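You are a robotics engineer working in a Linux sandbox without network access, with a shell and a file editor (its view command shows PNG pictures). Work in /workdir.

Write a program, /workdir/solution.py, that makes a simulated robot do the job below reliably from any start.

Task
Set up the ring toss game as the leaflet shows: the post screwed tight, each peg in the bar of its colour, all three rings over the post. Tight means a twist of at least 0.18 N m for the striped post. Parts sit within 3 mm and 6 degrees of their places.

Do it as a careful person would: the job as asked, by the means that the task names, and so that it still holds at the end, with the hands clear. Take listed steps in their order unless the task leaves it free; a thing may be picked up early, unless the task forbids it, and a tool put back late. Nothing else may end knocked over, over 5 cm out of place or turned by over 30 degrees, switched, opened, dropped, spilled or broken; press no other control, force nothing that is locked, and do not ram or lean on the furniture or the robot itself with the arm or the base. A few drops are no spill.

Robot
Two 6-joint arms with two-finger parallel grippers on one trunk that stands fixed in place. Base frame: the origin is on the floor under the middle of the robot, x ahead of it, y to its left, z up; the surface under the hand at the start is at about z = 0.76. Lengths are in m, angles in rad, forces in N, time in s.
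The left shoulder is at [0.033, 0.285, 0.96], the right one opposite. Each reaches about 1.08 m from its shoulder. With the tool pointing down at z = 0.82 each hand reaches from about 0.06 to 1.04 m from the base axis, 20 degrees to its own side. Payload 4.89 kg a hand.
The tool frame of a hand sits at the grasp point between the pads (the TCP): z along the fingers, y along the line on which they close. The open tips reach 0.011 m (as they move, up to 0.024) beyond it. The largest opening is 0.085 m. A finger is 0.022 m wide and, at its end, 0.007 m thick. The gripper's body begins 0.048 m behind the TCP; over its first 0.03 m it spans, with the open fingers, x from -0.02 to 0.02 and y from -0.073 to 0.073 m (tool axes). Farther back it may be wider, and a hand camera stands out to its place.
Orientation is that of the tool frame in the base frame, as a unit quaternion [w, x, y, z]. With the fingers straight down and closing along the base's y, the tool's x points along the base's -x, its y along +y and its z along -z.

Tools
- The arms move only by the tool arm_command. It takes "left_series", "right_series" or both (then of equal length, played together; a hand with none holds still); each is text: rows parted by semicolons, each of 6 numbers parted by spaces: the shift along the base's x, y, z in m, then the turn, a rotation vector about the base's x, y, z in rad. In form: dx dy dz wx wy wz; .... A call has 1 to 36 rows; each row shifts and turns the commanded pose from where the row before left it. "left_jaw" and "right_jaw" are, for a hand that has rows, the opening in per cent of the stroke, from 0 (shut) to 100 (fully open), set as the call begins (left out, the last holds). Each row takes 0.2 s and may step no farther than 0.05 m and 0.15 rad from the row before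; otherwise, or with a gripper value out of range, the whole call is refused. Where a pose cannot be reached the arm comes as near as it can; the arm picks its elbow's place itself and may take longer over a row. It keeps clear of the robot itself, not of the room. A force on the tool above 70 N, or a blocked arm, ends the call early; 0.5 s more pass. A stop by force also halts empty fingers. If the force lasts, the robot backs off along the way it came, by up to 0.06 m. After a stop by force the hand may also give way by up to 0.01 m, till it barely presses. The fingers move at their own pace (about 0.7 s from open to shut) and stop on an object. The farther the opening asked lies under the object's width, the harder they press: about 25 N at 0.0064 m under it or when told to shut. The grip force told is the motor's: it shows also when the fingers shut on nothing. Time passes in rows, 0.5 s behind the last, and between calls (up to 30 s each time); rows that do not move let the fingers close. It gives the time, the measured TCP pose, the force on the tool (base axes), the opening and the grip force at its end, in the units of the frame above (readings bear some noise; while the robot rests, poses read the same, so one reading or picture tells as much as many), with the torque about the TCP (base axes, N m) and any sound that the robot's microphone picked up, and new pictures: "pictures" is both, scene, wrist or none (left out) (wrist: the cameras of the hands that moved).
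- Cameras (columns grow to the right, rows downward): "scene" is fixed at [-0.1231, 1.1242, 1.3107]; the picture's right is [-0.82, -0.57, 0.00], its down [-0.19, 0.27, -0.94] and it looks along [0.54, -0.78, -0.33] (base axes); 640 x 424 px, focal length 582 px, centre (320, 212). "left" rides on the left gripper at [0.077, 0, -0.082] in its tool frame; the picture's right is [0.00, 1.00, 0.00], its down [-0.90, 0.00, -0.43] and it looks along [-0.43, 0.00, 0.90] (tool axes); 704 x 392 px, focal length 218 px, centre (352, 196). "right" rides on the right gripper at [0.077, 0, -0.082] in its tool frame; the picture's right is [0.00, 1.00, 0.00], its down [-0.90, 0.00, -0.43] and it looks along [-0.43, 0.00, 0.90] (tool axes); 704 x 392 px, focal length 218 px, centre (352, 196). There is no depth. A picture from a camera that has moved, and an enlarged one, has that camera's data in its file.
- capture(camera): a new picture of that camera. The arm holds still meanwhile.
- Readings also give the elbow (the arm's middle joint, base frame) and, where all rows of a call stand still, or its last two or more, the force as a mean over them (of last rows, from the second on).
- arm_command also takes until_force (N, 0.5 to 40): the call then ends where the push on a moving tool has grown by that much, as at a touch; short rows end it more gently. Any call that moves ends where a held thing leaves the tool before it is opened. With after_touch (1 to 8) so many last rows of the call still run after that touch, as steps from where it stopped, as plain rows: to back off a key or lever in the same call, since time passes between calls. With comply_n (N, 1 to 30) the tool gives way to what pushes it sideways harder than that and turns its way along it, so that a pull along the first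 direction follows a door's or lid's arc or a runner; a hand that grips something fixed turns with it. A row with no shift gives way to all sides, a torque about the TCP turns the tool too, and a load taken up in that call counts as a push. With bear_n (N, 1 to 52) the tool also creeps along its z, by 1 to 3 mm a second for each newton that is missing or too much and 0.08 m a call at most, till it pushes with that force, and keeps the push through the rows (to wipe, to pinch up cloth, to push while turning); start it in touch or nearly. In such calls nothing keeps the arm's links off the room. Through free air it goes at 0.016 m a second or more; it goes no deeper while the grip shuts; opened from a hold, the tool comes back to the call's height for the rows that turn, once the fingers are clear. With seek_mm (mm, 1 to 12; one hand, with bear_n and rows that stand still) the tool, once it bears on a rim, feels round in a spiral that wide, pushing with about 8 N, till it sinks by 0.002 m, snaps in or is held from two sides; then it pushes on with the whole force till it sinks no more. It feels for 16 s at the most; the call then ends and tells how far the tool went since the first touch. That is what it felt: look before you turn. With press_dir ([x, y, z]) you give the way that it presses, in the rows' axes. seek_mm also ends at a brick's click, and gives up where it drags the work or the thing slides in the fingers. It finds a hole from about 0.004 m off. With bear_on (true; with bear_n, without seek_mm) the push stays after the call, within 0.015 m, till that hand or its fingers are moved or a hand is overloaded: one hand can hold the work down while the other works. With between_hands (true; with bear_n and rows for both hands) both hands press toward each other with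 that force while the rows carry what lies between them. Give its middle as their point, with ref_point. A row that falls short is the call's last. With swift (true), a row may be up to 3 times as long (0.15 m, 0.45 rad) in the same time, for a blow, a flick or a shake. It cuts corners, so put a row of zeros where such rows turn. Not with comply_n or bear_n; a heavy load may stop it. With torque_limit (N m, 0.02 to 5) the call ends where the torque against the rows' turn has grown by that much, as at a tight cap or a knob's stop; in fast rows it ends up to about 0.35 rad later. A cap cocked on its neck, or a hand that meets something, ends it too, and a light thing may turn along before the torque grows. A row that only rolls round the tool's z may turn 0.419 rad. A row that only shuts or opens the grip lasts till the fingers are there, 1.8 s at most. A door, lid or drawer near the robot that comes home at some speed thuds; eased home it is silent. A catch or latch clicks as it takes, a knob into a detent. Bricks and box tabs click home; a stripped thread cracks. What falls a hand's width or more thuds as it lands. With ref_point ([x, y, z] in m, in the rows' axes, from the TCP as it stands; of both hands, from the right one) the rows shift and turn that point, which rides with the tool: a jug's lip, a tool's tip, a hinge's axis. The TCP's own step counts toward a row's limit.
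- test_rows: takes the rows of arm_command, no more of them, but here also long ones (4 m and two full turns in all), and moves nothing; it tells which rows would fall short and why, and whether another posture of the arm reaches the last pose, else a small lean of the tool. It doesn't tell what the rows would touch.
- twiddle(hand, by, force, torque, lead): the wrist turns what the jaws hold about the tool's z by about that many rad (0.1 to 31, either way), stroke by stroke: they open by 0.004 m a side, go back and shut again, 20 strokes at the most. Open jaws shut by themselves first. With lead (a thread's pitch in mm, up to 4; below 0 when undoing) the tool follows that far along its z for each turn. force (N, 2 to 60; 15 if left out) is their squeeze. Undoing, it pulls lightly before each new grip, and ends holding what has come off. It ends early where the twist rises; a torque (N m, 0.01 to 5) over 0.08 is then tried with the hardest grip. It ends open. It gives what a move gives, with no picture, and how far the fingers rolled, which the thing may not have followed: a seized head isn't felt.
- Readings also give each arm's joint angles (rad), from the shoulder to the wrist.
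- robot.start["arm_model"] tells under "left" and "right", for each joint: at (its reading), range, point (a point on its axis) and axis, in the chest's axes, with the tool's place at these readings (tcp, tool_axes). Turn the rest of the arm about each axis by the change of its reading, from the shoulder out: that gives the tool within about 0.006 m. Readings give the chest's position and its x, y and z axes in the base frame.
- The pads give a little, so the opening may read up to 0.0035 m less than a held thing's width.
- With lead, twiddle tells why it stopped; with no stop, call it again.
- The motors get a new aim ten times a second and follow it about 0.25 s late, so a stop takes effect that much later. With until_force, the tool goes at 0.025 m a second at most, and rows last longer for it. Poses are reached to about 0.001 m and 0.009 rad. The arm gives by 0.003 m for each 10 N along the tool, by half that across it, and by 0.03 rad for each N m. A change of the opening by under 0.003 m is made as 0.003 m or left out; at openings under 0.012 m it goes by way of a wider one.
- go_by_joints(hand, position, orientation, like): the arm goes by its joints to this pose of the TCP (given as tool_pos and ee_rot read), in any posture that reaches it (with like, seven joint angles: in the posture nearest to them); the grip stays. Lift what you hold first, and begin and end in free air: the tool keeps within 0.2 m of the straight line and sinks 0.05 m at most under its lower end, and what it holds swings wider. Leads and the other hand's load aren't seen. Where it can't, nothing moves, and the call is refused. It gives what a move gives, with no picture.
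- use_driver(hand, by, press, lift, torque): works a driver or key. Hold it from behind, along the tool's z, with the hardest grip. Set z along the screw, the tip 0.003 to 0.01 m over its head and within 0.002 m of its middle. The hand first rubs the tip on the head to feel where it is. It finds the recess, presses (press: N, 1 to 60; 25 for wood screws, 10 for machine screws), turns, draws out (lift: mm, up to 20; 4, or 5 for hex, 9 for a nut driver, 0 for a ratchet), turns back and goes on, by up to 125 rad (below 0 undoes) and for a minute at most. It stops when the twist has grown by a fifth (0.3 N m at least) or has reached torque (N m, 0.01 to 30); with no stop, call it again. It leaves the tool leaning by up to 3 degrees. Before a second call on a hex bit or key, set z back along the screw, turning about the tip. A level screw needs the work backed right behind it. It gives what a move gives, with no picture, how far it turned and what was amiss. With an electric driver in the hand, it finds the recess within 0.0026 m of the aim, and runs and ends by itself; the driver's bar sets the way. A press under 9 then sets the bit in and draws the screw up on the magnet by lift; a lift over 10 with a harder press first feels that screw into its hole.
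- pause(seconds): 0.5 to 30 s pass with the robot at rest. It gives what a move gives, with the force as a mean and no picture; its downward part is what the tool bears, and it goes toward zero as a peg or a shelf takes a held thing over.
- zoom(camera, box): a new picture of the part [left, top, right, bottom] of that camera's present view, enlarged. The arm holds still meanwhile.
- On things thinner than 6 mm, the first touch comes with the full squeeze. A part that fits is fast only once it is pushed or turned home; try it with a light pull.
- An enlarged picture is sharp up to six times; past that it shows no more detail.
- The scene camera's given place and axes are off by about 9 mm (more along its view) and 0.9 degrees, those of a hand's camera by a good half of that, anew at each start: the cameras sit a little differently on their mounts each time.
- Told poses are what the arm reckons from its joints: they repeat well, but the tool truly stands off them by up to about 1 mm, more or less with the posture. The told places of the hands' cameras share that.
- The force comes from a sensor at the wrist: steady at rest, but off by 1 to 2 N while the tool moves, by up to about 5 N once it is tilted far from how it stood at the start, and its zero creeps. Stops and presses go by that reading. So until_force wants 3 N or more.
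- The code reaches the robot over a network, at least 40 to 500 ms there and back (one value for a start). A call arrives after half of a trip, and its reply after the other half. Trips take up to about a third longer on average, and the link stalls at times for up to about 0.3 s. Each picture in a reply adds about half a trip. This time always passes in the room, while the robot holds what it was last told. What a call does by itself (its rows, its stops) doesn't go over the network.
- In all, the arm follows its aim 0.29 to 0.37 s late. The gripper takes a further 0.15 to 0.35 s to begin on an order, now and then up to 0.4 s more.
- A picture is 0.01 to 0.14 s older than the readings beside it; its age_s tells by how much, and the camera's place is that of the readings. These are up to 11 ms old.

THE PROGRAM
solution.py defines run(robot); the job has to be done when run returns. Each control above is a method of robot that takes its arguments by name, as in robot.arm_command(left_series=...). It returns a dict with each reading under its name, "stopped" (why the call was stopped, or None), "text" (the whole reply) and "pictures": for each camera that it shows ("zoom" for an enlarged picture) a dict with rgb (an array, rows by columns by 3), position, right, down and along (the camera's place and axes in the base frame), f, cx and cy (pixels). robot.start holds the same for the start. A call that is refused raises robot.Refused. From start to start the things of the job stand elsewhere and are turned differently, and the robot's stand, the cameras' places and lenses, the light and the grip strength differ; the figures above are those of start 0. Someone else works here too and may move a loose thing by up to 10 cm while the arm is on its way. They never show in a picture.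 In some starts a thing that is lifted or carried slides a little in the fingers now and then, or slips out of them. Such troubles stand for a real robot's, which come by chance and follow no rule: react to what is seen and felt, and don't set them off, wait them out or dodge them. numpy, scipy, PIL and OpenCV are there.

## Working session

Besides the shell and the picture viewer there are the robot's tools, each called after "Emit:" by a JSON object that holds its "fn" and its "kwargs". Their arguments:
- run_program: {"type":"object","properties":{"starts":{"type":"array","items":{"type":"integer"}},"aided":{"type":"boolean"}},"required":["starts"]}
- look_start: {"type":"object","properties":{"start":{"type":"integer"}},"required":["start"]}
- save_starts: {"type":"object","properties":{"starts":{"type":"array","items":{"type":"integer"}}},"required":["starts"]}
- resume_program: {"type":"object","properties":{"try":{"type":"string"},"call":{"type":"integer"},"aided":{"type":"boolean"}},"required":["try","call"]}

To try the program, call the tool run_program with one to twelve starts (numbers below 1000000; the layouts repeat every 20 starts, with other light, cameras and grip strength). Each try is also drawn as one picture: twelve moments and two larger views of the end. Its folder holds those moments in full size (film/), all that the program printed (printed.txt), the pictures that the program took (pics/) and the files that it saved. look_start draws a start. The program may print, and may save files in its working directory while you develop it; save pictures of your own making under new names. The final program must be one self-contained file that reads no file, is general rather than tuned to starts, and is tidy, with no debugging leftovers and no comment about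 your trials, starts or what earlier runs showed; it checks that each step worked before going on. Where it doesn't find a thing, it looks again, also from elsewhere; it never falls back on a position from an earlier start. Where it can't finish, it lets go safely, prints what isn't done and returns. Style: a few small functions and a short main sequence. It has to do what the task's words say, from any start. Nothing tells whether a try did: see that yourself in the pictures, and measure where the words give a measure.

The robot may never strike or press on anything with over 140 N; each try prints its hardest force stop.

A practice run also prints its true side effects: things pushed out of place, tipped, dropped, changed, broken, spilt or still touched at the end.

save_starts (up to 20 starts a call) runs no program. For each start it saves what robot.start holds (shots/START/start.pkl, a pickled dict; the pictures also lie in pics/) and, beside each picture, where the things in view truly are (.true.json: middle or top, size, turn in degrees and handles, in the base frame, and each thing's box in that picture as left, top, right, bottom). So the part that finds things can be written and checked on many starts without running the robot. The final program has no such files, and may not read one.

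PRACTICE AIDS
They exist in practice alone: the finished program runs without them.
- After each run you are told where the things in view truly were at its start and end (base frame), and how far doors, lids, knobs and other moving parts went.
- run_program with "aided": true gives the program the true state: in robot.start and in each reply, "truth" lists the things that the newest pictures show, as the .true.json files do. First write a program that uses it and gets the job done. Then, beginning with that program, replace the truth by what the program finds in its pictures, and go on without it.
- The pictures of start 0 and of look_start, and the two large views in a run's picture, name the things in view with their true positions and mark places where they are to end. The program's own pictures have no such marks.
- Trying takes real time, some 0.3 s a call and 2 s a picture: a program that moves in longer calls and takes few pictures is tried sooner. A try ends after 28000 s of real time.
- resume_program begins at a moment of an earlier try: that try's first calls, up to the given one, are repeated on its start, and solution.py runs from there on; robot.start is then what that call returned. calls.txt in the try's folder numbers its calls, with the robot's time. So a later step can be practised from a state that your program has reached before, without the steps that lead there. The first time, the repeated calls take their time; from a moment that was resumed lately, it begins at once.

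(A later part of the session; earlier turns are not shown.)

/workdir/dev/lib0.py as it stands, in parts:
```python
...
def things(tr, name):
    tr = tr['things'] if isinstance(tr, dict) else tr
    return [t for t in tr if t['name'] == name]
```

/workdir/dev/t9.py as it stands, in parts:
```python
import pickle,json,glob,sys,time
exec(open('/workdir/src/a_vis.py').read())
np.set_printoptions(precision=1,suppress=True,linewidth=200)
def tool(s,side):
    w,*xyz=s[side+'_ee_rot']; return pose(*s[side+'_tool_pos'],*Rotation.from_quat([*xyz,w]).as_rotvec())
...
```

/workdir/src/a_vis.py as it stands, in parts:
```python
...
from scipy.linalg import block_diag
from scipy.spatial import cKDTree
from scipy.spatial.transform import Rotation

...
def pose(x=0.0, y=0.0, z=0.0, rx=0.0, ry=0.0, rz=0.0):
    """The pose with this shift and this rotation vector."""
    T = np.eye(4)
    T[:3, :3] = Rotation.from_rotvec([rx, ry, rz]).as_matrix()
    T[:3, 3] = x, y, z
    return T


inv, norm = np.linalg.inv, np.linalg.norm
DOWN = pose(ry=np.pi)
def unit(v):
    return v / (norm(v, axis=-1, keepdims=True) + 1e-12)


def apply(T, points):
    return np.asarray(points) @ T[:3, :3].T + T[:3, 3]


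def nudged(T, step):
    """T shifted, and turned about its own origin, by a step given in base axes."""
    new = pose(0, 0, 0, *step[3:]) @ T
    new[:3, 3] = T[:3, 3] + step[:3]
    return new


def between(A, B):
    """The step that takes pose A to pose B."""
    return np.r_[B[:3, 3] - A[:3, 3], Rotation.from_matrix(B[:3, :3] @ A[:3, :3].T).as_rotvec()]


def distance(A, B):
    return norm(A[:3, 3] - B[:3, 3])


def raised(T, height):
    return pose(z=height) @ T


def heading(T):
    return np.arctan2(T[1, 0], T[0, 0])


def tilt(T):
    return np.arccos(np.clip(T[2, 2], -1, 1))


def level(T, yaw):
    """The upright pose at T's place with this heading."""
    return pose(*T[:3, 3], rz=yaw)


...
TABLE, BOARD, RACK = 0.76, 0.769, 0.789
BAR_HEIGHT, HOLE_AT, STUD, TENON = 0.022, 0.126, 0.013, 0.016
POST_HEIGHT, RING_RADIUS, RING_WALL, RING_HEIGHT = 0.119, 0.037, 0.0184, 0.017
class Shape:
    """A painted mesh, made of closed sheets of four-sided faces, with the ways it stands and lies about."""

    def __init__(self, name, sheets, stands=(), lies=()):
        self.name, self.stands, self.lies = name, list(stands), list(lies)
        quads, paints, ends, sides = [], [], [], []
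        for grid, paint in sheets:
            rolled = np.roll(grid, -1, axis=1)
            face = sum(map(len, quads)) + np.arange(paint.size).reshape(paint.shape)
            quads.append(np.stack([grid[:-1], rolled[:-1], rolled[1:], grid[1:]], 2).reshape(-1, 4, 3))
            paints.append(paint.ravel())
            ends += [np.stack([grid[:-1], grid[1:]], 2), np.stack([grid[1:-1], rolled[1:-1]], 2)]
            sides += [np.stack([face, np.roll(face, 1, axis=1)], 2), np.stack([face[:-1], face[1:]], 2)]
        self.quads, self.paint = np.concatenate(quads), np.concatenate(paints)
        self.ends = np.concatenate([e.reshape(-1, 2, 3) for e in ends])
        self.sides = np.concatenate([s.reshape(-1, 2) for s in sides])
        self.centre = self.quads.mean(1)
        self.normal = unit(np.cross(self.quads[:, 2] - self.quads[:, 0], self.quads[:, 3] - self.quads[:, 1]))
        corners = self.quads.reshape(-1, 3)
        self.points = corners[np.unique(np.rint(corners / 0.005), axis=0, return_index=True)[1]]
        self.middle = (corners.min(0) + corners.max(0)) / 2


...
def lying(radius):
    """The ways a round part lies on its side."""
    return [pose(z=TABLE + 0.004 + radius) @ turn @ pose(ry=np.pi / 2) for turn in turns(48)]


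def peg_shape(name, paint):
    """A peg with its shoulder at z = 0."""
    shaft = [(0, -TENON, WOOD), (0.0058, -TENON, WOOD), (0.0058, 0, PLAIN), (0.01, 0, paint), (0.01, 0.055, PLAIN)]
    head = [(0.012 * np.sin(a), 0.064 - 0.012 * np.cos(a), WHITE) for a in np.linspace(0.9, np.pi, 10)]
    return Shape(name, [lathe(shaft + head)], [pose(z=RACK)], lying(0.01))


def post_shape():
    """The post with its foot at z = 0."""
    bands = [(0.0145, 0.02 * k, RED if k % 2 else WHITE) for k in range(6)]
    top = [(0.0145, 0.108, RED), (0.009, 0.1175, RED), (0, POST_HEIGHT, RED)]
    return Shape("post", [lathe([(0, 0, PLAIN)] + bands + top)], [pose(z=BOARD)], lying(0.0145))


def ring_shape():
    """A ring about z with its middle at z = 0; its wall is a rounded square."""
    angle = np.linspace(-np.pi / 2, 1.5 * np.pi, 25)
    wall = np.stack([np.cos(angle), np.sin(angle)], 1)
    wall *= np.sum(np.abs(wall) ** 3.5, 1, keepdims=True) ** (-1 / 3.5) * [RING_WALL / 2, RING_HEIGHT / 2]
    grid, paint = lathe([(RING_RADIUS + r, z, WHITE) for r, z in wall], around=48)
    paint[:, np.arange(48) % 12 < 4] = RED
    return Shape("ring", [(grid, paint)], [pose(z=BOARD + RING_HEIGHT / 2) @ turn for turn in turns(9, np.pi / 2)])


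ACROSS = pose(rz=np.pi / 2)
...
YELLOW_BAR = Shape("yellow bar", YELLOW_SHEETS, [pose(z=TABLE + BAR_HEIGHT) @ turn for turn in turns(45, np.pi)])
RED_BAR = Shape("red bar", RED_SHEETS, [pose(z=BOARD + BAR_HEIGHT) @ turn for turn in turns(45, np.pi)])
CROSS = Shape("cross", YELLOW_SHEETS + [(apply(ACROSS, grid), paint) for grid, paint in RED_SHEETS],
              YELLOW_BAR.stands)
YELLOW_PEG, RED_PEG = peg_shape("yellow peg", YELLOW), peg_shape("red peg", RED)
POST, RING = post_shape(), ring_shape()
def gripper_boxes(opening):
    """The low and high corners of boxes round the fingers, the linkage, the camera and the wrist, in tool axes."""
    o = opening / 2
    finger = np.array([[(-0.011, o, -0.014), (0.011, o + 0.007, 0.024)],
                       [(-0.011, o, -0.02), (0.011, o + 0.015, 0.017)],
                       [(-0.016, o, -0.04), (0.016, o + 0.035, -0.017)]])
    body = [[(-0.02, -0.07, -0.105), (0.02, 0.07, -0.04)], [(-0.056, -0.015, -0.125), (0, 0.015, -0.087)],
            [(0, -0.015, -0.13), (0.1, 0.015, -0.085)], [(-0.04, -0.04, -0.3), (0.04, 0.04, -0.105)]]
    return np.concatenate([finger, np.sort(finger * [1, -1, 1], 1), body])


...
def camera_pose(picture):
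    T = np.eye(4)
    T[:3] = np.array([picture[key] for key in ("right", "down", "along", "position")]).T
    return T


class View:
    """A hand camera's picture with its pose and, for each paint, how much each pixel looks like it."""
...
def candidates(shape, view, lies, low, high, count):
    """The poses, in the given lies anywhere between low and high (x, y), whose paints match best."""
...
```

```bash
cd /workdir/src; cat > b_hand.py <<'E'


# ---------------------------------------------------------------- hands

CAMERA = pose(0.077, 0, -0.0812, ry=-0.4446) @ pose(rz=np.pi / 2)
OPEN, TOUCH = 0.085, 5


class Trouble(Exception):
    """A step did not work out."""


def attitude(tool):
    """A tool pose as its place, its lean from straight down (a rotation vector) and its yaw."""
    lean = unit(np.cross([0, 0, -1], tool[:3, 2])) * tilt(tool @ DOWN)
    return np.r_[tool[:3, 3], lean, heading(pose(0, 0, 0, *-lean) @ tool @ DOWN)]


def tool_pose(attitude):
    return pose(*attitude[:6]) @ pose(rz=attitude[6]) @ DOWN


class Hand:
    """One arm with its gripper and camera. Its tool pose is kept in the frame of its pictures."""

    def __init__(self, robot, side):
        self.robot, self.side, self.sign = robot, side, 1 if side == "left" else -1
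        self.mount, self.bias = np.eye(4), np.zeros(6)
        self.load = self.held = None
        self.lens = robot.start["pictures"][side]
        self.read(robot.start)

    def read(self, reply):
        w, *xyz = reply[self.side + "_ee_rot"]
        self.reading = pose(*reply[self.side + "_tool_pos"], *Rotation.from_quat([*xyz, w]).as_rotvec())
        self.tool = nudged(self.reading, self.bias)
        self.width, joints = reply[self.side + "_width"], reply[self.side + "_joint angles"]
        self.wound = joints[-1] - joints[0]
        return reply["stopped"]

    def play(self, rows, jaw=None, **options):
        """Runs the rows, with the jaw's opening in m. Tells why they were stopped, if they were."""
        options[self.side + "_series"] = "; ".join(" ".join(f"{v:.5f}" for v in row) for row in rows)
        if jaw is not None:
            options[self.side + "_jaw"] = float(100 * jaw / OPEN)
        stopped = self.read(self.robot.arm_command(**options))
        if self.load and (self.width < self.load.shape.grip - 0.006 or "left the" in (stopped or "")):
            raise Trouble(f"the {self.load.shape.name} slipped out of the fingers")
        return stopped

    def stay(self, jaw=None, **options):
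        return self.play(np.zeros((4, 6)), jaw, **options)

    def path(self, goal, shares):
        """Poses on the way to the goal; the wrist turns the way that keeps it unwound."""
        start = attitude(self.tool)
        start[6] += 2 * np.pi * np.rint((self.wound - start[6]) / (2 * np.pi))
        return [tool_pose(start + share * (attitude(goal) - start)) for share in shares]

    def go(self, goal, jaw=None, **options):
        """Eases the tool to the goal. With until_force it tells whether it touched; any other stop is trouble."""
        first = between(*self.path(goal, [0, 0.01])) * 100
        count = int(2 + np.pi / 2 * max(norm(first[:3]) / 0.035, norm(first[3:]) / 0.13))
        poses = self.path(goal, (1 - np.cos(np.linspace(0, np.pi, count + 1))) / 2)
        rows = [*map(between, poses, poses[1:]), np.zeros(6)]
        for k in range(0, len(rows), 36):
            stopped = self.play(rows[k:k + 36], jaw, **options)
            if stopped and options:
                return True
            if stopped:
                raise Trouble(f"the {self.side} arm was {stopped}")
        if distance(self.tool, goal) > 0.008:
            raise Trouble(f"the {self.side} hand does not get where it should")
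        return False

    def reach(self, goal):
        """Goes gently to a pose close to things."""
        if self.go(goal, until_force=TOUCH) and distance(self.tool, goal) > 0.003:
            raise Trouble(f"something is in the {self.side} hand's way")

    def let_go(self, jaw):
        self.load = None
        self.stay(jaw)

    def look(self, points=None):
        """A new view, enlarged round the points if there are any."""
        middle = np.array([self.lens["cx"], self.lens["cy"]])
        centre, half = middle, middle
        if points is not None:
            local = apply(inv(self.tool @ CAMERA @ self.mount), points)
            depth = np.maximum(local[:, 2:], 0.02)
            pixels, margin = self.lens["f"] * local[:, :2] / depth + middle, self.lens["f"] * 0.015 / depth
            low, high = np.clip([(pixels - margin).min(0), (pixels + margin).max(0)], 0, 2 * middle)
            half = middle * np.clip(((high - low) / 2 / middle).max(), 0.25, 1)
            centre = np.clip((low + high) / 2, half, 2 * middle - half)
        box = np.rint(np.r_[centre - half, centre + half]).astype(int).tolist()
        picture = self.robot.zoom(camera=self.side, box=box)["pictures"]["zoom"]
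        self.tool = camera_pose(picture) @ inv(CAMERA)
        self.bias = between(self.reading, self.tool)
        return View(picture, self.mount, self.tool, self.width)


# ---------------------------------------------------------------- what stands on the table


class Part:
    """A part with its pose: in the base frame while it is loose, in the cross's frame once it is built in."""

    def __init__(self, shape, T):
        self.shape, self.T = shape, T

    @property
    def points(self):
        return apply(self.T, self.shape.points)

    @property
    def middle(self):
        return apply(self.T, self.shape.middle)


def box_gap(boxes, frame, points):
    """The least distance from the points to boxes that ride with this frame; below 0 where one is inside."""
    beyond = np.abs(apply(inv(frame), points)[:, None] - boxes.mean(1)) - (boxes[:, 1] - boxes[:, 0]) / 2
    return np.min(norm(np.maximum(beyond, 0), axis=2) + np.minimum(beyond.max(2), 0), initial=1.0)


def clearance(tool, opening, obstacles, load=None):
    """How far the gripper, and a load (shape, pose in the tool), stay off the obstacles and the boards."""
    near = obstacles[norm(obstacles - tool[:3, 3], axis=1) < 0.3]
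    boxes = gripper_boxes(opening)
    lowest = np.min(boxes[6:] * tool[2, :3], 1).sum(1).min() + tool[2, 3]
    gap = min(box_gap(boxes, tool, near), lowest - BOARD)
    if load:
        shape, held = load
        gap = min(gap, box_gap(np.array([[shape.points.min(0), shape.points.max(0)]]), tool @ held, near))
    return gap


def best_pose(hand, options, opening, obstacles):
    """Of the tool poses, the one that has room round it and above it, and suits the arm best."""
    def merit(tool):
        gap = min(clearance(raised(tool, height), opening, obstacles) for height in (0, 0.03, 0.06))
        yaw = abs(attitude(tool)[6])
        return min(gap, 0.015) + 0.006 * tool[:2, 2] @ [0.4, -0.9 * hand.sign] - 0.002 * yaw - (yaw > 2.3)

    return max(options, key=merit)


def ring_grip(side):
    """The tool in a ring's frame: on its wall, leaning along it so that the gripper can pass down the post."""
    return pose(-0.0088, side * RING_RADIUS, 0.018, ry=-np.pi / 4) @ pose(rz=np.pi) @ DOWN


def grips(part):
    """The tool poses in which the part can be taken."""
    T = part.T
    if part.shape is RED_BAR:
        return [T @ turn @ pose(0.036, 0, 0.003) @ DOWN for turn in turns(2)]
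    if part.shape is RING:
        options = [T @ turn @ ring_grip(side) for turn in turns(24) for side in (-1, 1)]
        return [tool for tool in options if tool[2, 3] > T[2, 3] + 0.0165]
    if tilt(T) < 0.6:
        return [T @ turn @ pose(z=0.09 if part.shape is POST else 0.04) @ DOWN for turn in turns(24)]
    flat = pose(*part.middle, rz=np.arctan2(T[1, 2], T[0, 2]))
    over = 0.028 - (0.0145 if part.shape is POST else 0.01)
    return [flat @ pose(0.015, 0, over, ry=lean) @ turn @ DOWN for lean, turn in zip((0.95, 0.6), turns(2))]


def steadying_grips(cross):
    """The tool poses that hold one arm of the cross, leaning away from the post."""
    return [cross @ turn @ pose(-along, 0, 0.0065, ry=-lean) @ DOWN
            for turn in turns(4) for along, lean in ((0.125, 0.45), (0.125, 0.3), (0.11, 0.35))]
E
cat > c_job.py <<'E'


# ---------------------------------------------------------------- the job

ROUGH = [0.01, 0.01, 0.01, 0.1, 0.1, 0.1]
ON_TABLE = [0.01, 0.01, 0.001, 0.002, 0.002, 0.05]
IN_FINGERS = [0.002, 0.0005, 0.002, 0.005, 0.02, 0.005]
MOUNT = [0.005, 0.005, 0.008, 0.01, 0.01, 0.01]
SEEN = 0.45
TIGHT = 0.28


def above(point, height, yaw=0.0):
    return pose(point[0], point[1], point[2] + height, rz=yaw) @ DOWN


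class Job:
    """The two hands, and what they know of the cross, the parts built into it and the loose parts."""

    def __init__(self, robot):
        self.robot = robot
        self.left, self.right = Hand(robot, "left"), Hand(robot, "right")
        self.cross, self.loose, self.built = None, [], []
        self.fixed, self.front, self.back = np.zeros((0, 3)), 0.3, 1.0

    # ------------------------------------------------------------ getting about

    def obstacles(self, without=None):
        points = [part.points for part in [self.cross, *self.loose] if part not in (None, without)]
        points += [apply(self.cross.T, part.points) for part in self.built if part is not without]
        return np.concatenate([self.fixed, *points])

    def travel(self, hand, goal, jaw=None):
        """Goes up as far as is needed to clear everything, over to the goal and down to it."""
        obstacles, load = self.obstacles(hand.load), hand.load and (hand.load.shape, hand.held)
        opening = max(hand.width, jaw or 0)
        way = hand.path(goal, np.linspace(0, 1, 20))
        for floor in min(hand.tool[2, 3], goal[2, 3]) + np.arange(0, 0.25, 0.015):
            if all(clearance(raised(T, max(floor - T[2, 3], 0)), opening, obstacles, load) > 0.012 for T in way):
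                break
        if floor > hand.tool[2, 3] + 0.002:
            hand.go(raised(hand.tool, floor - hand.tool[2, 3]))
        hand.go(raised(goal, max(floor - goal[2, 3], 0)), jaw)
        if floor > goal[2, 3] + 0.002:
            hand.go(goal)

    def park(self, hand):
        x, y, _ = self.cross.T[:3, 3]
        rest = above([x - 0.12, y + 0.45 * hand.sign, TABLE], 0.3)
        if distance(hand.tool, rest) > 0.05:
            self.travel(hand, rest, OPEN)

    def other(self, hand):
        return self.right if hand is self.left else self.left

    def hand_for(self, y):
        """The hand for work at this y, with the other one out of its way."""
        hand = self.left if y > self.cross.T[1, 3] else self.right
        self.park(self.other(hand))
        return hand

    # ------------------------------------------------------------ finding and measuring

    def detect(self, shape, views, lies, low, high, count=4):
        """The parts of this shape that the views show, the surest first."""
        fits = [fit(shape, guess, views, ROUGH, 0.006)
                for view in views for guess in candidates(shape, view, lies, low, high, count)]
        return [Part(shape, T) for T, support in sorted(fits, key=lambda f: -f[1]) if support > SEEN]

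    def find_cross(self, hand, shape, around):
        """Looks for the yellow bar, or the cross, from several places round a point."""
        for dx, dy in ((0, 0), (0.1, 0), (0, 0.12 * hand.sign), (-0.1, 0), (0.18, -0.1 * hand.sign)):
            hand.go(raised(hand.tool, max(TABLE + 0.3 - hand.tool[2, 3], 0)))
            hand.go(pose(around[0] + dx, around[1] + dy, TABLE + 0.3) @ DOWN)
            found = self.detect(shape, [hand.look()], shape.stands, (self.front, -0.4), (self.back, 0.4))
            if found:
                return found[0].T
        raise Trouble(f"the {shape.name} is not to be seen")

    def calibrate(self, hand):
        """Finds how the camera sits on the hand, from views of the yellow bar with the hand turned."""
        views = []
        for height, yaw in ((0.2, 0), (0.16, hand.sign), (0.16, -hand.sign), (0.09, 0)):
            self.travel(hand, above(self.cross.T[:3, 3], height, yaw))
            views.append(hand.look(self.cross.points))
        T = level(raised(self.cross.T, TABLE + BAR_HEIGHT - self.cross.T[2, 3]), heading(self.cross.T))
        for reach in (0.015, 0.004):
            T, support = fit(YELLOW_BAR, T, views, ON_TABLE + MOUNT, reach)
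        if support < SEEN:
            raise Trouble("the yellow bar is not where it seemed to be")
        self.cross.T, hand.mount = T, inv(views[0].told) @ views[0].camera

    def see_cross(self, hand, views):
        """Measures the cross again; if it has gone from its place, looks for it and starts the step anew."""
        T, support = fit(self.cross.shape, self.cross.T, views, ON_TABLE, 0.006)
        if support < 0.35:
            T = self.find_cross(hand, self.cross.shape, self.cross.T[:3, 3])
            self.cross.T = min((T @ turn for turn in turns(2)), key=lambda F: norm(between(F, self.cross.T)))
            raise Trouble("the cross has been moved")
        self.cross.T = T

    def survey(self, y, fallen=False):
        """Notes the loose parts on the stretch of table round this y."""
        hand, views = self.hand_for(y), []
        for dy in (-0.05, 0.05):
            self.travel(hand, above([self.back - 0.14, y + dy, TABLE], 0.25), OPEN)
            views.append(hand.look())
        self.loose = [part for part in self.loose if abs(part.middle[1] - y) > 0.2]
        for shape in (RED_BAR, POST, RING, YELLOW_PEG, RED_PEG):
            if sum(part.shape is shape for part in self.built) == shape.count:
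                continue
            lies = shape.stands + shape.lies * fallen
            for part in self.detect(shape, views, lies, (self.front, y - 0.25), (self.back, y + 0.25)):
                known = [p.middle for p in self.loose] + [apply(self.cross.T, p.middle) for p in self.built]
                if all(norm(part.middle - middle) > 0.015 for middle in known):
                    self.loose.append(part)

    def get_ready(self):
        """Finds the yellow bar, sets both cameras right on it and looks over the table."""
        self.cross = Part(YELLOW_BAR, self.find_cross(self.left, YELLOW_BAR, [self.left.tool[0, 3] + 0.08, 0.05]))
        x, y, _ = self.cross.T[:3, 3]
        self.front, self.back = x - 0.2, x + 0.14
        ys, zs = np.mgrid[-0.8:0.8:0.025, 0:0.28:0.025].reshape(2, -1)
        self.fixed = np.c_[self.back + 0.55 * zs, ys, TABLE + zs]
        for hand in (self.left, self.right):
            self.park(self.other(hand))
            self.calibrate(hand)
        for side in (-1, 1):
            self.survey(y + 0.32 * side)
        for peg in (part for part in self.loose if part.shape in (YELLOW_PEG, RED_PEG)):
            rack = np.mgrid[-0.016:0.017:0.008, -0.04:0.041:0.008, 0:1].reshape(3, -1).T
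            self.fixed = np.r_[self.fixed, rack + peg.T[:3, 3]]

    def find(self, shape):
        """A loose part of this shape, the nearest one known; if none is, looks over the whole table."""
        y = self.cross.T[1, 3]
        stretches = sorted(y + np.array([-0.45, -0.15, 0.15, 0.45]), key=lambda at: abs(at - self.last_y))
        while not any(part.shape is shape for part in self.loose):
            if not stretches:
                raise Trouble(f"no {shape.name} is to be seen")
            self.survey(stretches.pop(0), fallen=True)
        return min((part for part in self.loose if part.shape is shape), key=lambda p: abs(p.middle[1] - y))

    def see_part(self, hand, part, views):
        """Measures a loose part again with one more view; if it is not there any more, forgets it."""
        views.append(hand.look(part.points))
        T, _ = fit(part.shape, part.T, views, np.multiply(ROUGH, 0.5), 0.006)
        if fit(part.shape, T, views[-1:], np.multiply(ROUGH, 0.05), 0.001)[1] < 0.35:
            self.loose.remove(part)
            raise Trouble(f"the {part.shape.name} is not where it was")
        part.T = T

    def see_load(self, hand, view):
        """Measures how the part sits in the fingers; it may have slid or swung in them."""
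        shape = hand.load.shape
        slides = [pose()] + [pose(z=0.006 * k) for k in (-1, 1, 2, 3)] + [pose(ry=0.12 * k) for k in (-2, -1, 1, 2)]
        fits = [fit(shape, hand.tool @ slide @ hand.held, [view], IN_FINGERS, 0.004, hand.tool) for slide in slides]
        T, support = max(fits, key=lambda f: f[1] + 0.06 * (f is fits[0]))
        if support > 0.3:
            hand.held = inv(hand.tool) @ T

    def check(self, hand, part):
        """Looks from two sides whether a part sits in its place on the cross. Gives its pose there."""
        views = []
        for yaw in (0.5, -0.5):
            self.travel(hand, above(apply(self.cross.T, part.T[:3, 3]), 0.17, yaw))
            views.append(hand.look(self.cross.points))
        self.see_cross(hand, views)
        T, support = fit(part.shape, self.cross.T @ part.T, views, np.multiply(ROUGH, 0.4), 0.006)
        T = inv(self.cross.T) @ T
        if support < 0.35 or distance(T, part.T) > 0.0025 or tilt(T) > 0.08:
            raise Trouble(f"the {part.shape.name} does not sit in its place")

    # ------------------------------------------------------------ taking and setting down

    def fetch(self, shape):
        """Takes up a loose part of this shape and gives the hand that holds it."""
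        for hand in (self.left, self.right):
            if hand.load:
                return hand
        part, views = self.find(shape), []
        hand, opening = self.hand_for(part.middle[1]), shape.grip + shape.play
        self.last_y = part.middle[1]
        self.travel(hand, above(part.middle, 0.17), opening)
        self.see_part(hand, part, views)
        grip = inv(part.T) @ best_pose(hand, grips(part), opening, self.obstacles(part))
        self.travel(hand, raised(part.T @ grip, 0.08))
        self.see_part(hand, part, views)
        hand.reach(part.T @ grip)
        self.see_part(hand, part, views)
        hand.stay(0)
        self.loose.remove(part)
        if abs(hand.width - shape.grip) > 0.004:
            raise Trouble(f"the fingers missed the {shape.name}")
        hand.load, hand.held = part, inv(hand.tool) @ part.T
        hand.go(raised(hand.tool, 0.03))
        return hand

    def line_up(self, hand, place, height):
        """Brings the held part this high over its place on the cross. Gives the tool pose that seats it."""
        def seat():
            return self.cross.T @ place @ inv(hand.held)

        self.travel(hand, raised(seat(), height))
        for _ in range(4):
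            view = hand.look()
            self.see_cross(hand, [view])
            self.see_load(hand, view)
            error = between(hand.tool, raised(seat(), height))
            if norm(error[:2]) < 0.0004 and norm(error[3:]) < 0.008:
                break
            hand.go(raised(seat(), height))
        return seat()

    def spun(self, hand, place, opening):
        """The place of a round part, turned about its axis as suits the hand best."""
        options = [self.cross.T @ place @ turn @ inv(hand.held) for turn in turns(48)]
        return inv(self.cross.T) @ best_pose(hand, options, opening, self.obstacles()) @ hand.held

    def lower(self, hand, seat, short=0.0015):
        """Lowers the held part to its seat, feeling for the way where it lands on an edge."""
        hand.go(raised(seat, -0.002), until_force=TOUCH)
        for _ in range(4):
            if hand.tool[2, 3] < seat[2, 3] + short:
                return
            hand.stay(bear_n=12, seek_mm=3, press_dir=[0, 0, -1])
        if hand.tool[2, 3] > seat[2, 3] + short:
            raise Trouble(f"the {hand.load.shape.name} does not go down into its place")

    def release(self, hand, part):
        hand.let_go(hand.load.shape.grip + hand.load.shape.play)
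        self.built.append(part)
        hand.go(raised(hand.tool, 0.05))

    # ------------------------------------------------------------ the leaflet's steps

    def lay_bar(self):
        hand = self.fetch(RED_BAR)
        options = [self.cross.T @ ACROSS @ turn @ inv(hand.held) for turn in turns(2)]
        place = inv(self.cross.T) @ best_pose(hand, options, 0.06, self.obstacles()) @ hand.held
        self.lower(hand, self.line_up(hand, place, 0.032), 0.003)
        bar = Part(RED_BAR, ACROSS)
        self.release(hand, bar)
        self.cross.shape = CROSS
        self.check(hand, bar)

    def steady(self, hand):
        """Holds the cross by one of its arms."""
        self.travel(hand, above(self.cross.T[:3, 3] + [-0.03, 0.08 * hand.sign, 0], 0.2))
        self.see_cross(hand, [hand.look(self.cross.points)])
        options = [T for T in steadying_grips(self.cross.T) if T[0, 2] > 0 > T[1, 2] * hand.sign]
        grip = inv(self.cross.T) @ best_pose(hand, options, 0.055, self.obstacles(self.cross))
        self.travel(hand, raised(self.cross.T @ grip, 0.06), 0.055)
        self.see_cross(hand, [hand.look()])
        hand.reach(self.cross.T @ grip)
        hand.stay(0)
        if abs(hand.width - RED_BAR.grip) > 0.004:
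            raise Trouble("the fingers missed the cross")

    def screw_post(self):
        hand = self.fetch(POST)
        helper = self.other(hand)
        self.steady(helper)
        seat = self.line_up(hand, self.spun(hand, pose(), 0.05), STUD + 0.008)
        self.lower(hand, seat, STUD - 0.003)
        hand.load = None
        for _ in range(6):
            stopped = hand.read(self.robot.twiddle(hand=hand.side, by=20, force=20, torque=TIGHT, lead=1.25))
            if stopped:
                break
        post = Part(POST, pose())
        self.built.append(post)
        hand.go(raised(hand.tool, 0.07))
        helper.let_go(0.055)
        helper.go(raised(helper.tool, 0.05))
        self.park(helper)
        self.check(hand, post)
        if "torque" not in (stopped or ""):
            raise Trouble("the post does not come tight")

    def set_peg(self, shape, place):
        hand = self.fetch(shape)
        seat = self.line_up(hand, self.spun(hand, place, 0.04), TENON + 0.008)
        self.lower(hand, seat, TENON - 0.006)
        hand.stay(bear_n=25, press_dir=[0, 0, -1])
        peg = Part(shape, place)
        self.release(hand, peg)
        self.check(hand, peg)

    def hang_ring(self, place):
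        hand = self.fetch(RING)
        aside = pose(*0.006 * unit(inv(hand.held)[:3, 3] * [1, 1, 0]))
        spun = self.spun(hand, place, 0.025)
        seat = self.line_up(hand, spun @ aside, POST_HEIGHT + 0.02 - place[2, 3])
        hand.go(raised(seat, -0.001), until_force=TOUCH)
        if hand.tool[2, 3] > seat[2, 3] + 0.005:
            raise Trouble("the ring does not go down the post")
        ring = Part(RING, inv(self.cross.T) @ hand.tool @ hand.held)
        hand.let_go(0.025)
        hand.go(hand.tool @ pose(z=-0.03))
        self.built.append(ring)
        self.centre_ring(hand, ring, place)

    def centre_ring(self, hand, ring, place):
        """Pushes a ring with the fingertips until the post stands in its middle."""
        for _ in range(5):
            views = []
            for yaw in (0.6, -0.6):
                self.travel(hand, above(self.cross.T[:3, 3], 0.16, yaw))
                views.append(hand.look(self.cross.points))
            self.see_cross(hand, views)
            T, support = fit(RING, self.cross.T @ ring.T, views, np.multiply(ROUGH, 0.4), 0.006)
            ring.T = inv(self.cross.T) @ T
            if support < 0.35:
                raise Trouble("the ring is not on the post")
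            if norm(ring.T[:2, 3]) < 0.0015:
                return
            side = self.cross.T @ place @ pose(rz=np.arctan2(ring.T[1, 3], ring.T[0, 3]))
            corner = side @ pose(0.0445, 0, 0.002, ry=0.3) @ pose(0.011, 0, 0.024)
            push = best_pose(hand, [corner @ turn @ DOWN for turn in turns(2)], 0.025, self.obstacles(ring))
            start = pose(*side[:3, 0] * (norm(ring.T[:2, 3]) + 0.005)) @ push
            self.travel(hand, raised(start, 0.03), 0.025)
            hand.look()
            hand.reach(start)
            hand.go(push, until_force=TOUCH)
            hand.go(raised(start, 0.01))
        raise Trouble("the ring does not come to the middle")

    def recover(self):
        for hand in (self.left, self.right):
            if hand.load and hand.width < hand.load.shape.grip - 0.006:
                hand.load = None

    def attempt(self, step, *arguments):
        for _ in range(4):
            try:
                return step(*arguments)
            except Trouble as trouble:
                print(f"Trying again: {trouble}.")
                self.recover()
        raise Trouble("giving up")


def run(robot):
    job = Job(robot)
    job.last_y = 0
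    job.attempt(job.get_ready)
    job.attempt(job.lay_bar)
    job.attempt(job.screw_post)
    for shape, arm in ((YELLOW_PEG, pose()), (RED_PEG, ACROSS)):
        for along in (-HOLE_AT, HOLE_AT):
            job.attempt(job.set_peg, shape, arm @ pose(along))
    for level_ in range(3):
        job.attempt(job.hang_ring, pose(z=(level_ + 0.5) * RING_HEIGHT))
    job.park(job.left)
    job.park(job.right)
E
python3 - <<'E'
import re
s=open('/workdir/src/a_vis.py').read()
s=s.replace("from scipy.spatial import cKDTree\n","")
s=s.replace('''    """A painted mesh, made of closed sheets of four-sided faces, with the ways it stands and lies about."""

    def __init__(self, name, sheets, stands=(), lies=()):
        self.name, self.stands, self.lies = name, list(stands), list(lies)
''','''    """A kind of part: a painted mesh, made of closed sheets of four-sided faces.

    stands and lies are its poses as laid out and when fallen over, count is how many there are, grip its width in
    the fingers, and play how much wider they open for it.
    """

    def __init__(self, name, sheets, stands, lies=(), count=1, grip=0.036, play=0.024):
        self.name, self.stands, self.lies = name, list(stands), list(lies)
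        self.count, self.grip, self.play = count, grip, play
''')
s=s.replace("[pose(z=RACK)], lying(0.01))","[pose(z=RACK)], lying(0.01), count=2, grip=0.02)")
s=s.replace("[pose(z=BOARD)], lying(0.0145))","[pose(z=BOARD)], lying(0.0145), grip=0.029)")
s=s.replace('''    return Shape("ring", [(grid, paint)], [pose(z=BOARD + RING_HEIGHT / 2) @ turn for turn in turns(9, np.pi / 2)])''','''    stands = [pose(z=BOARD + RING_HEIGHT / 2) @ turn for turn in turns(9, np.pi / 2)]
    return Shape("ring", [(grid, paint)], stands, count=3, grip=0.02, play=0.014)''')
s=s.replace('''    body = [[(-0.02, -0.07, -0.105), (0.02, 0.07, -0.04)], [(-0.056, -0.015, -0.125), (0, 0.015, -0.087)],
            [(0, -0.015, -0.13), (0.1, 0.015, -0.085)], [(-0.04, -0.04, -0.3), (0.04, 0.04, -0.105)]]
''','''    wide = min(o + 0.045, 0.073)
    body = [[(-0.02, -wide, -0.055), (0.02, wide, -0.04)], [(-0.02, -0.07, -0.105), (0.02, 0.07, -0.055)],
            [(-0.056, -0.015, -0.125), (0, 0.015, -0.087)], [(0, -0.015, -0.13), (0.1, 0.015, -0.085)],
            [(-0.04, -0.04, -0.3), (0.04, 0.04, -0.105)]]
''')
open('/workdir/src/a_vis.py','w').write(s)
E
cat > z_debug.py <<'E'


# ================================================================ DEBUG
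import pickle, sys, time, traceback
np.set_printoptions(precision=4, suppress=True, linewidth=170)
def mm(A, B):
    d = between(A, B); return np.round(np.r_[d[:3] * 1000, np.degrees(d[3:])], 1)
NOW = {"t": 0, "n": 0, "calls": 0, "job": None, "depth": 0}
def log(*a): print(f"[{NOW['calls']} {NOW['t']:.0f}s]", *a)
class Spy:
    def __init__(self, robot): self.r = robot; self.Refused = robot.Refused; self.start = robot.start
    def __getattr__(self, name):
        def call(**k):
            r = getattr(self.r, name)(**k); NOW["calls"] += 1; NOW["t"] = r.get("time", NOW["t"])
            side = k.get("hand") or ("left" if "left_series" in k else "right")
            if name != "zoom" and (r["stopped"] or "bear_n" in k or name == "twiddle" or k.get(side + "_jaw") == 0 or "sound" in r["text"]):
                extra = " ".join(l for l in r["text"].split("\n") if l.startswith(("sound", "fingers", "strokes", "seek", "heard")))
                log("   ", name, side[0], {a: b for a, b in k.items() if "series" not in a and a not in("press_dir","hand")}, r[side + "_tool_pos"], r[side + "_width"], r[side + "_wrist_force"], (r["stopped"] or "")[:110], extra)
            return r
        return call
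_look = Hand.look
def look(self, points=None):
    v = _look(self, points); NOW["n"] += 1; v.n = NOW["n"]; return v
Hand.look = look
_View = View.__init__
def View_init(self, picture, mount, tool, opening):
    _View(self, picture, mount, tool, opening)
    d = {k: picture[k] for k in ("right", "down", "along", "position", "f", "cx", "cy")}
    d.update(png=cv2.imencode(".png", picture["rgb"])[1].tobytes(), mount=mount, tool=tool, opening=opening)
    pickle.dump(d, open(f"v{NOW['n'] + 1:03d}.pkl", "wb"))
View.__init__ = View_init
_fit = fit
FITS = []
def fit(shape, guess, views, slack, reach=0.005, axes=np.eye(4)):
    T, s = _fit(shape, guess, views, slack, reach, axes)
    who = sys._getframe(1).f_code.co_name
    FITS.append((who, shape.name, guess, [v.n for v in views], list(slack), reach, axes, T, s))
    if who not in ("<listcomp>", "detect", "see_load", "<genexpr>"):
        log("   fit", who, shape.name, [v.n for v in views], T[:3, 3], mm(guess, T), round(s, 2))
    return T, s
def traced(name, after=None):
    f = getattr(Job, name)
    def g(self, *a, **k):
        NOW["job"] = self
        if after is None: log(name, *[getattr(x, "name", getattr(x, "side", "")) for x in a])
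        before = a[0].held if name == "see_load" else None
        r = f(self, *a, **k)
        if after: after(self, r, before, *a)
        return r
    setattr(Job, name, g)
for n_ in ("lay_bar", "screw_post", "set_peg", "hang_ring", "steady", "centre_ring"): traced(n_)
traced("survey", lambda j, r, b, *a: log("survey", a, [(p.shape.name, p.middle.round(3).tolist(), round(tilt(p.T), 2)) for p in j.loose]))
traced("calibrate", lambda j, r, b, h: log("mount", h.side, between(np.eye(4), h.mount)))
traced("see_load", lambda j, r, b, h, v: log("   held", v.n, mm(b, h.held), [round(f[-1], 2) for f in FITS[-9:]]))
traced("line_up", lambda j, r, b, h, *a: log("   seat", attitude(r), mm(h.tool, r)))
_best = best_pose
def best_pose(hand, options, opening, obstacles, *a, **k):
    T = _best(hand, options, opening, obstacles, *a, **k); log("   best", attitude(T), round(clearance(T, opening, obstacles), 4)); return T
_run = run
def run(robot):
    t0 = time.time()
    try: _run(Spy(robot))
    except Exception: traceback.print_exc(file=sys.stdout)
    pickle.dump(FITS, open("fits.pkl", "wb")); log("END", round(time.time() - t0))
E
cat > /workdir/dev/build.sh <<'E'
cd /workdir/src; if [ "$1" = final ]; then cat a_vis.py b_hand.py c_job.py > ../solution.py; else cat a_vis.py b_hand.py c_job.py z_debug.py $1 > ../solution.py; fi; cd ..; python3 -c "import solution" && wc -l solution.py; rm -rf __pycache__
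E
sh /workdir/dev/build.sh; cd /workdir; python3 -c "
import solution as s, numpy as np
print(s.CAMERA.round(4)); print([len(x.points) for x in (s.CROSS,s.POST,s.RING,s.RED_PEG)])"
```

```text
943 solution.py
[[ 0.     -0.9028 -0.4301  0.077 ]
 [ 1.      0.      0.      0.    ]
 [ 0.     -0.4301  0.9028 -0.0812]
 [ 0.      0.      0.      1.    ]]
[1033, 430, 616, 294]
```

```bash
cd /workdir; sed -i 's/side \* RING_RADIUS, 0.018, ry/side * RING_RADIUS, 0.019, ry/; s/T\[2, 3\] + 0.0165\]/T[2, 3] + 0.0175]/' src/b_hand.py; sh dev/build.sh
```

```text
943 solution.py
```

Emit:
{"fn": "run_program", "kwargs": {"starts": [3]}}

```text
start 3: the program ran to its end; ended at 452 s after 125 calls; force stops 3, the hardest at 86 N; side effects: toss peg is still touched; picture: runs/010_start3/film.png
truly, at the start (base frame, m): yellow base bar middle [0.732, -0.024, 0.777], turned 81.0 degrees; red cross bar middle [0.748, 0.306, 0.78], turned -45.0 degrees; red peg middle [0.672, -0.234, 0.818], turned -93.0 degrees; yellow peg middle [0.668, -0.3, 0.818], turned -93.0 degrees; yellow peg middle [0.665, -0.366, 0.818], turned -93.0 degrees; red peg middle [0.661, -0.432, 0.818], turned -93.0 degrees; lifebuoy ring middle [0.808, 0.385, 0.777], turned -87.0 degrees; lifebuoy ring middle [0.795, -0.274, 0.777], turned -73.0 degrees; lifebuoy ring middle [0.772, -0.447, 0.777], turned 23.0 degrees; striped post middle [0.686, 0.233, 0.828], turned -87.0 degrees; peg board middle [0.751, -0.337, 0.774], turned -93.0 degrees; bar board middle [0.748, 0.306, 0.771], turned -87.0 degrees
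truly, at the end (base frame, m): yellow base bar middle [0.736, -0.024, 0.778], turned 78.0 degrees; red cross bar middle [0.736, -0.024, 0.771], turned 34.0 degrees; red peg middle [0.672, -0.234, 0.818], turned -93.0 degrees; yellow peg middle [0.806, -0.129, 0.812], turned -141.0 degrees; yellow peg middle [0.806, -0.127, 0.903], turned -53.0 degrees; red peg middle [0.661, -0.432, 0.818], turned -93.0 degrees; lifebuoy ring middle [0.808, 0.385, 0.777], turned -87.0 degrees; lifebuoy ring middle [0.795, -0.274, 0.777], turned -73.0 degrees; lifebuoy ring middle [0.772, -0.447, 0.777], turned 23.0 degrees; striped post middle [0.736, -0.024, 0.841], turned -139.0 degrees; ring toss leaflet middle [1.02, -0.02, 0.893], turned -90.0 degrees; peg board middle [0.751, -0.337, 0.774], turned -93.0 degrees; bar board middle [0.748, 0.306, 0.771], turned -87.0 degrees; striped menu card middle [0.977, -0.454, 0.799], turned -121.0 degrees; wrapped lifebuoy biscuit middle [1.117, -0.387, 0.831], turned -122.0 degrees; long woven basket middle [1.086, -0.436, 0.797], turned -121.0 degrees
  0.] 0.84
[110 417s]    best [ 0.6639 -0.3646  0.8299 -0.0006  0.0004  0.     -0.7823] 0.0151
[112 421s]    fit see_part yellow peg [37, 38] [ 0.6642 -0.3645  0.7891] [ 0.3  0.1 -0.8  0.1  0.1 -0. ] 0.86
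[112 421s]    fit see_part yellow peg [38] [ 0.6642 -0.3644  0.7892] [-0.   0.   0.1 -0.   0.   0. ] 0.84
[114 426s]    fit see_part yellow peg [37, 38, 39] [ 0.6641 -0.3645  0.7891] [-0.  -0.  -0.   0.   0.   0.1] 0.83
[114 426s]    fit see_part yellow peg [39] [ 0.664  -0.3645  0.7891] [-0.1  0.   0.   0.  -0.   0. ] 0.7
[115 428s]     arm_command r {'right_jaw': 0.0} [0.6644, -0.3652, 0.8298] 0.02 [0.8, 0.0, 0.2]  
[116 430s]    best [ 0.8047 -0.1246  0.8223 -0.0015 -0.0006 -0.     -0.0395] 0.0047
[119 439s]     arm_command r {} [0.8098, -0.1241, 0.898] 0.0236 [-0.3, 0.3, 7.1] stopped in row 7 (right hand): the force on the tool passed its limit at 81 N (the readings are from after the 
Trying again: the right arm was stopped in row 7 (right hand): the force on the tool passed its limit at 81 N (the readings are from after the stop); the commanded pose is now the measured one.
[119 439s] set_peg yellow peg 
[119 439s]    best [ 0.8047 -0.1246  0.8223 -0.0015 -0.0006 -0.     -0.0395] 0.0047
[122 446s]     arm_command r {} [0.8113, -0.1254, 0.8985] 0.0232 [-0.2, 0.2, 6.2] stopped in row 7 (right hand): the force on the tool passed its limit at 82 N (the readings are from after the 
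Trying again: the right arm was stopped in row 7 (right hand): the force on the tool passed its limit at 82 N (the readings are from after the stop); the commanded pose is now the measured one.
[122 446s] set_peg yellow peg 
[122 446s]    best [ 0.8047 -0.1246  0.8223 -0.0015 -0.0006 -0.     -0.0395] 0.0047
[125 452s]     arm_command r {} [0.811, -0.1258, 0.898] 0.0232 [-0.9, 0.3, 5.7] stopped in row 7 (right hand): the force on the tool passed its limit at 86 N (the readings are from after the 
Trying again: the right arm was stopped in row 7 (right hand): the force on the tool passed its limit at 86 N (the readings are from after the stop); the commanded pose is now the measured one.
Traceback (most recent call last):
  File "solution.py", line 941, in run
    try: _run(Spy(robot))
         ~~~~^^^^^^^^^^^^
  File "solution.py", line 875, in run
    job.attempt(job.set_peg, shape, arm @ pose(along))
    ~~~~~~~~~~~^^^^^^^^^^^^^^^^^^^^^^^^^^^^^^^^^^^^^^^
  File "solution.py", line 864, in attempt
    raise Trouble("giving up")
<run_path>.Trouble: giving up
[125 452s] END 365
```

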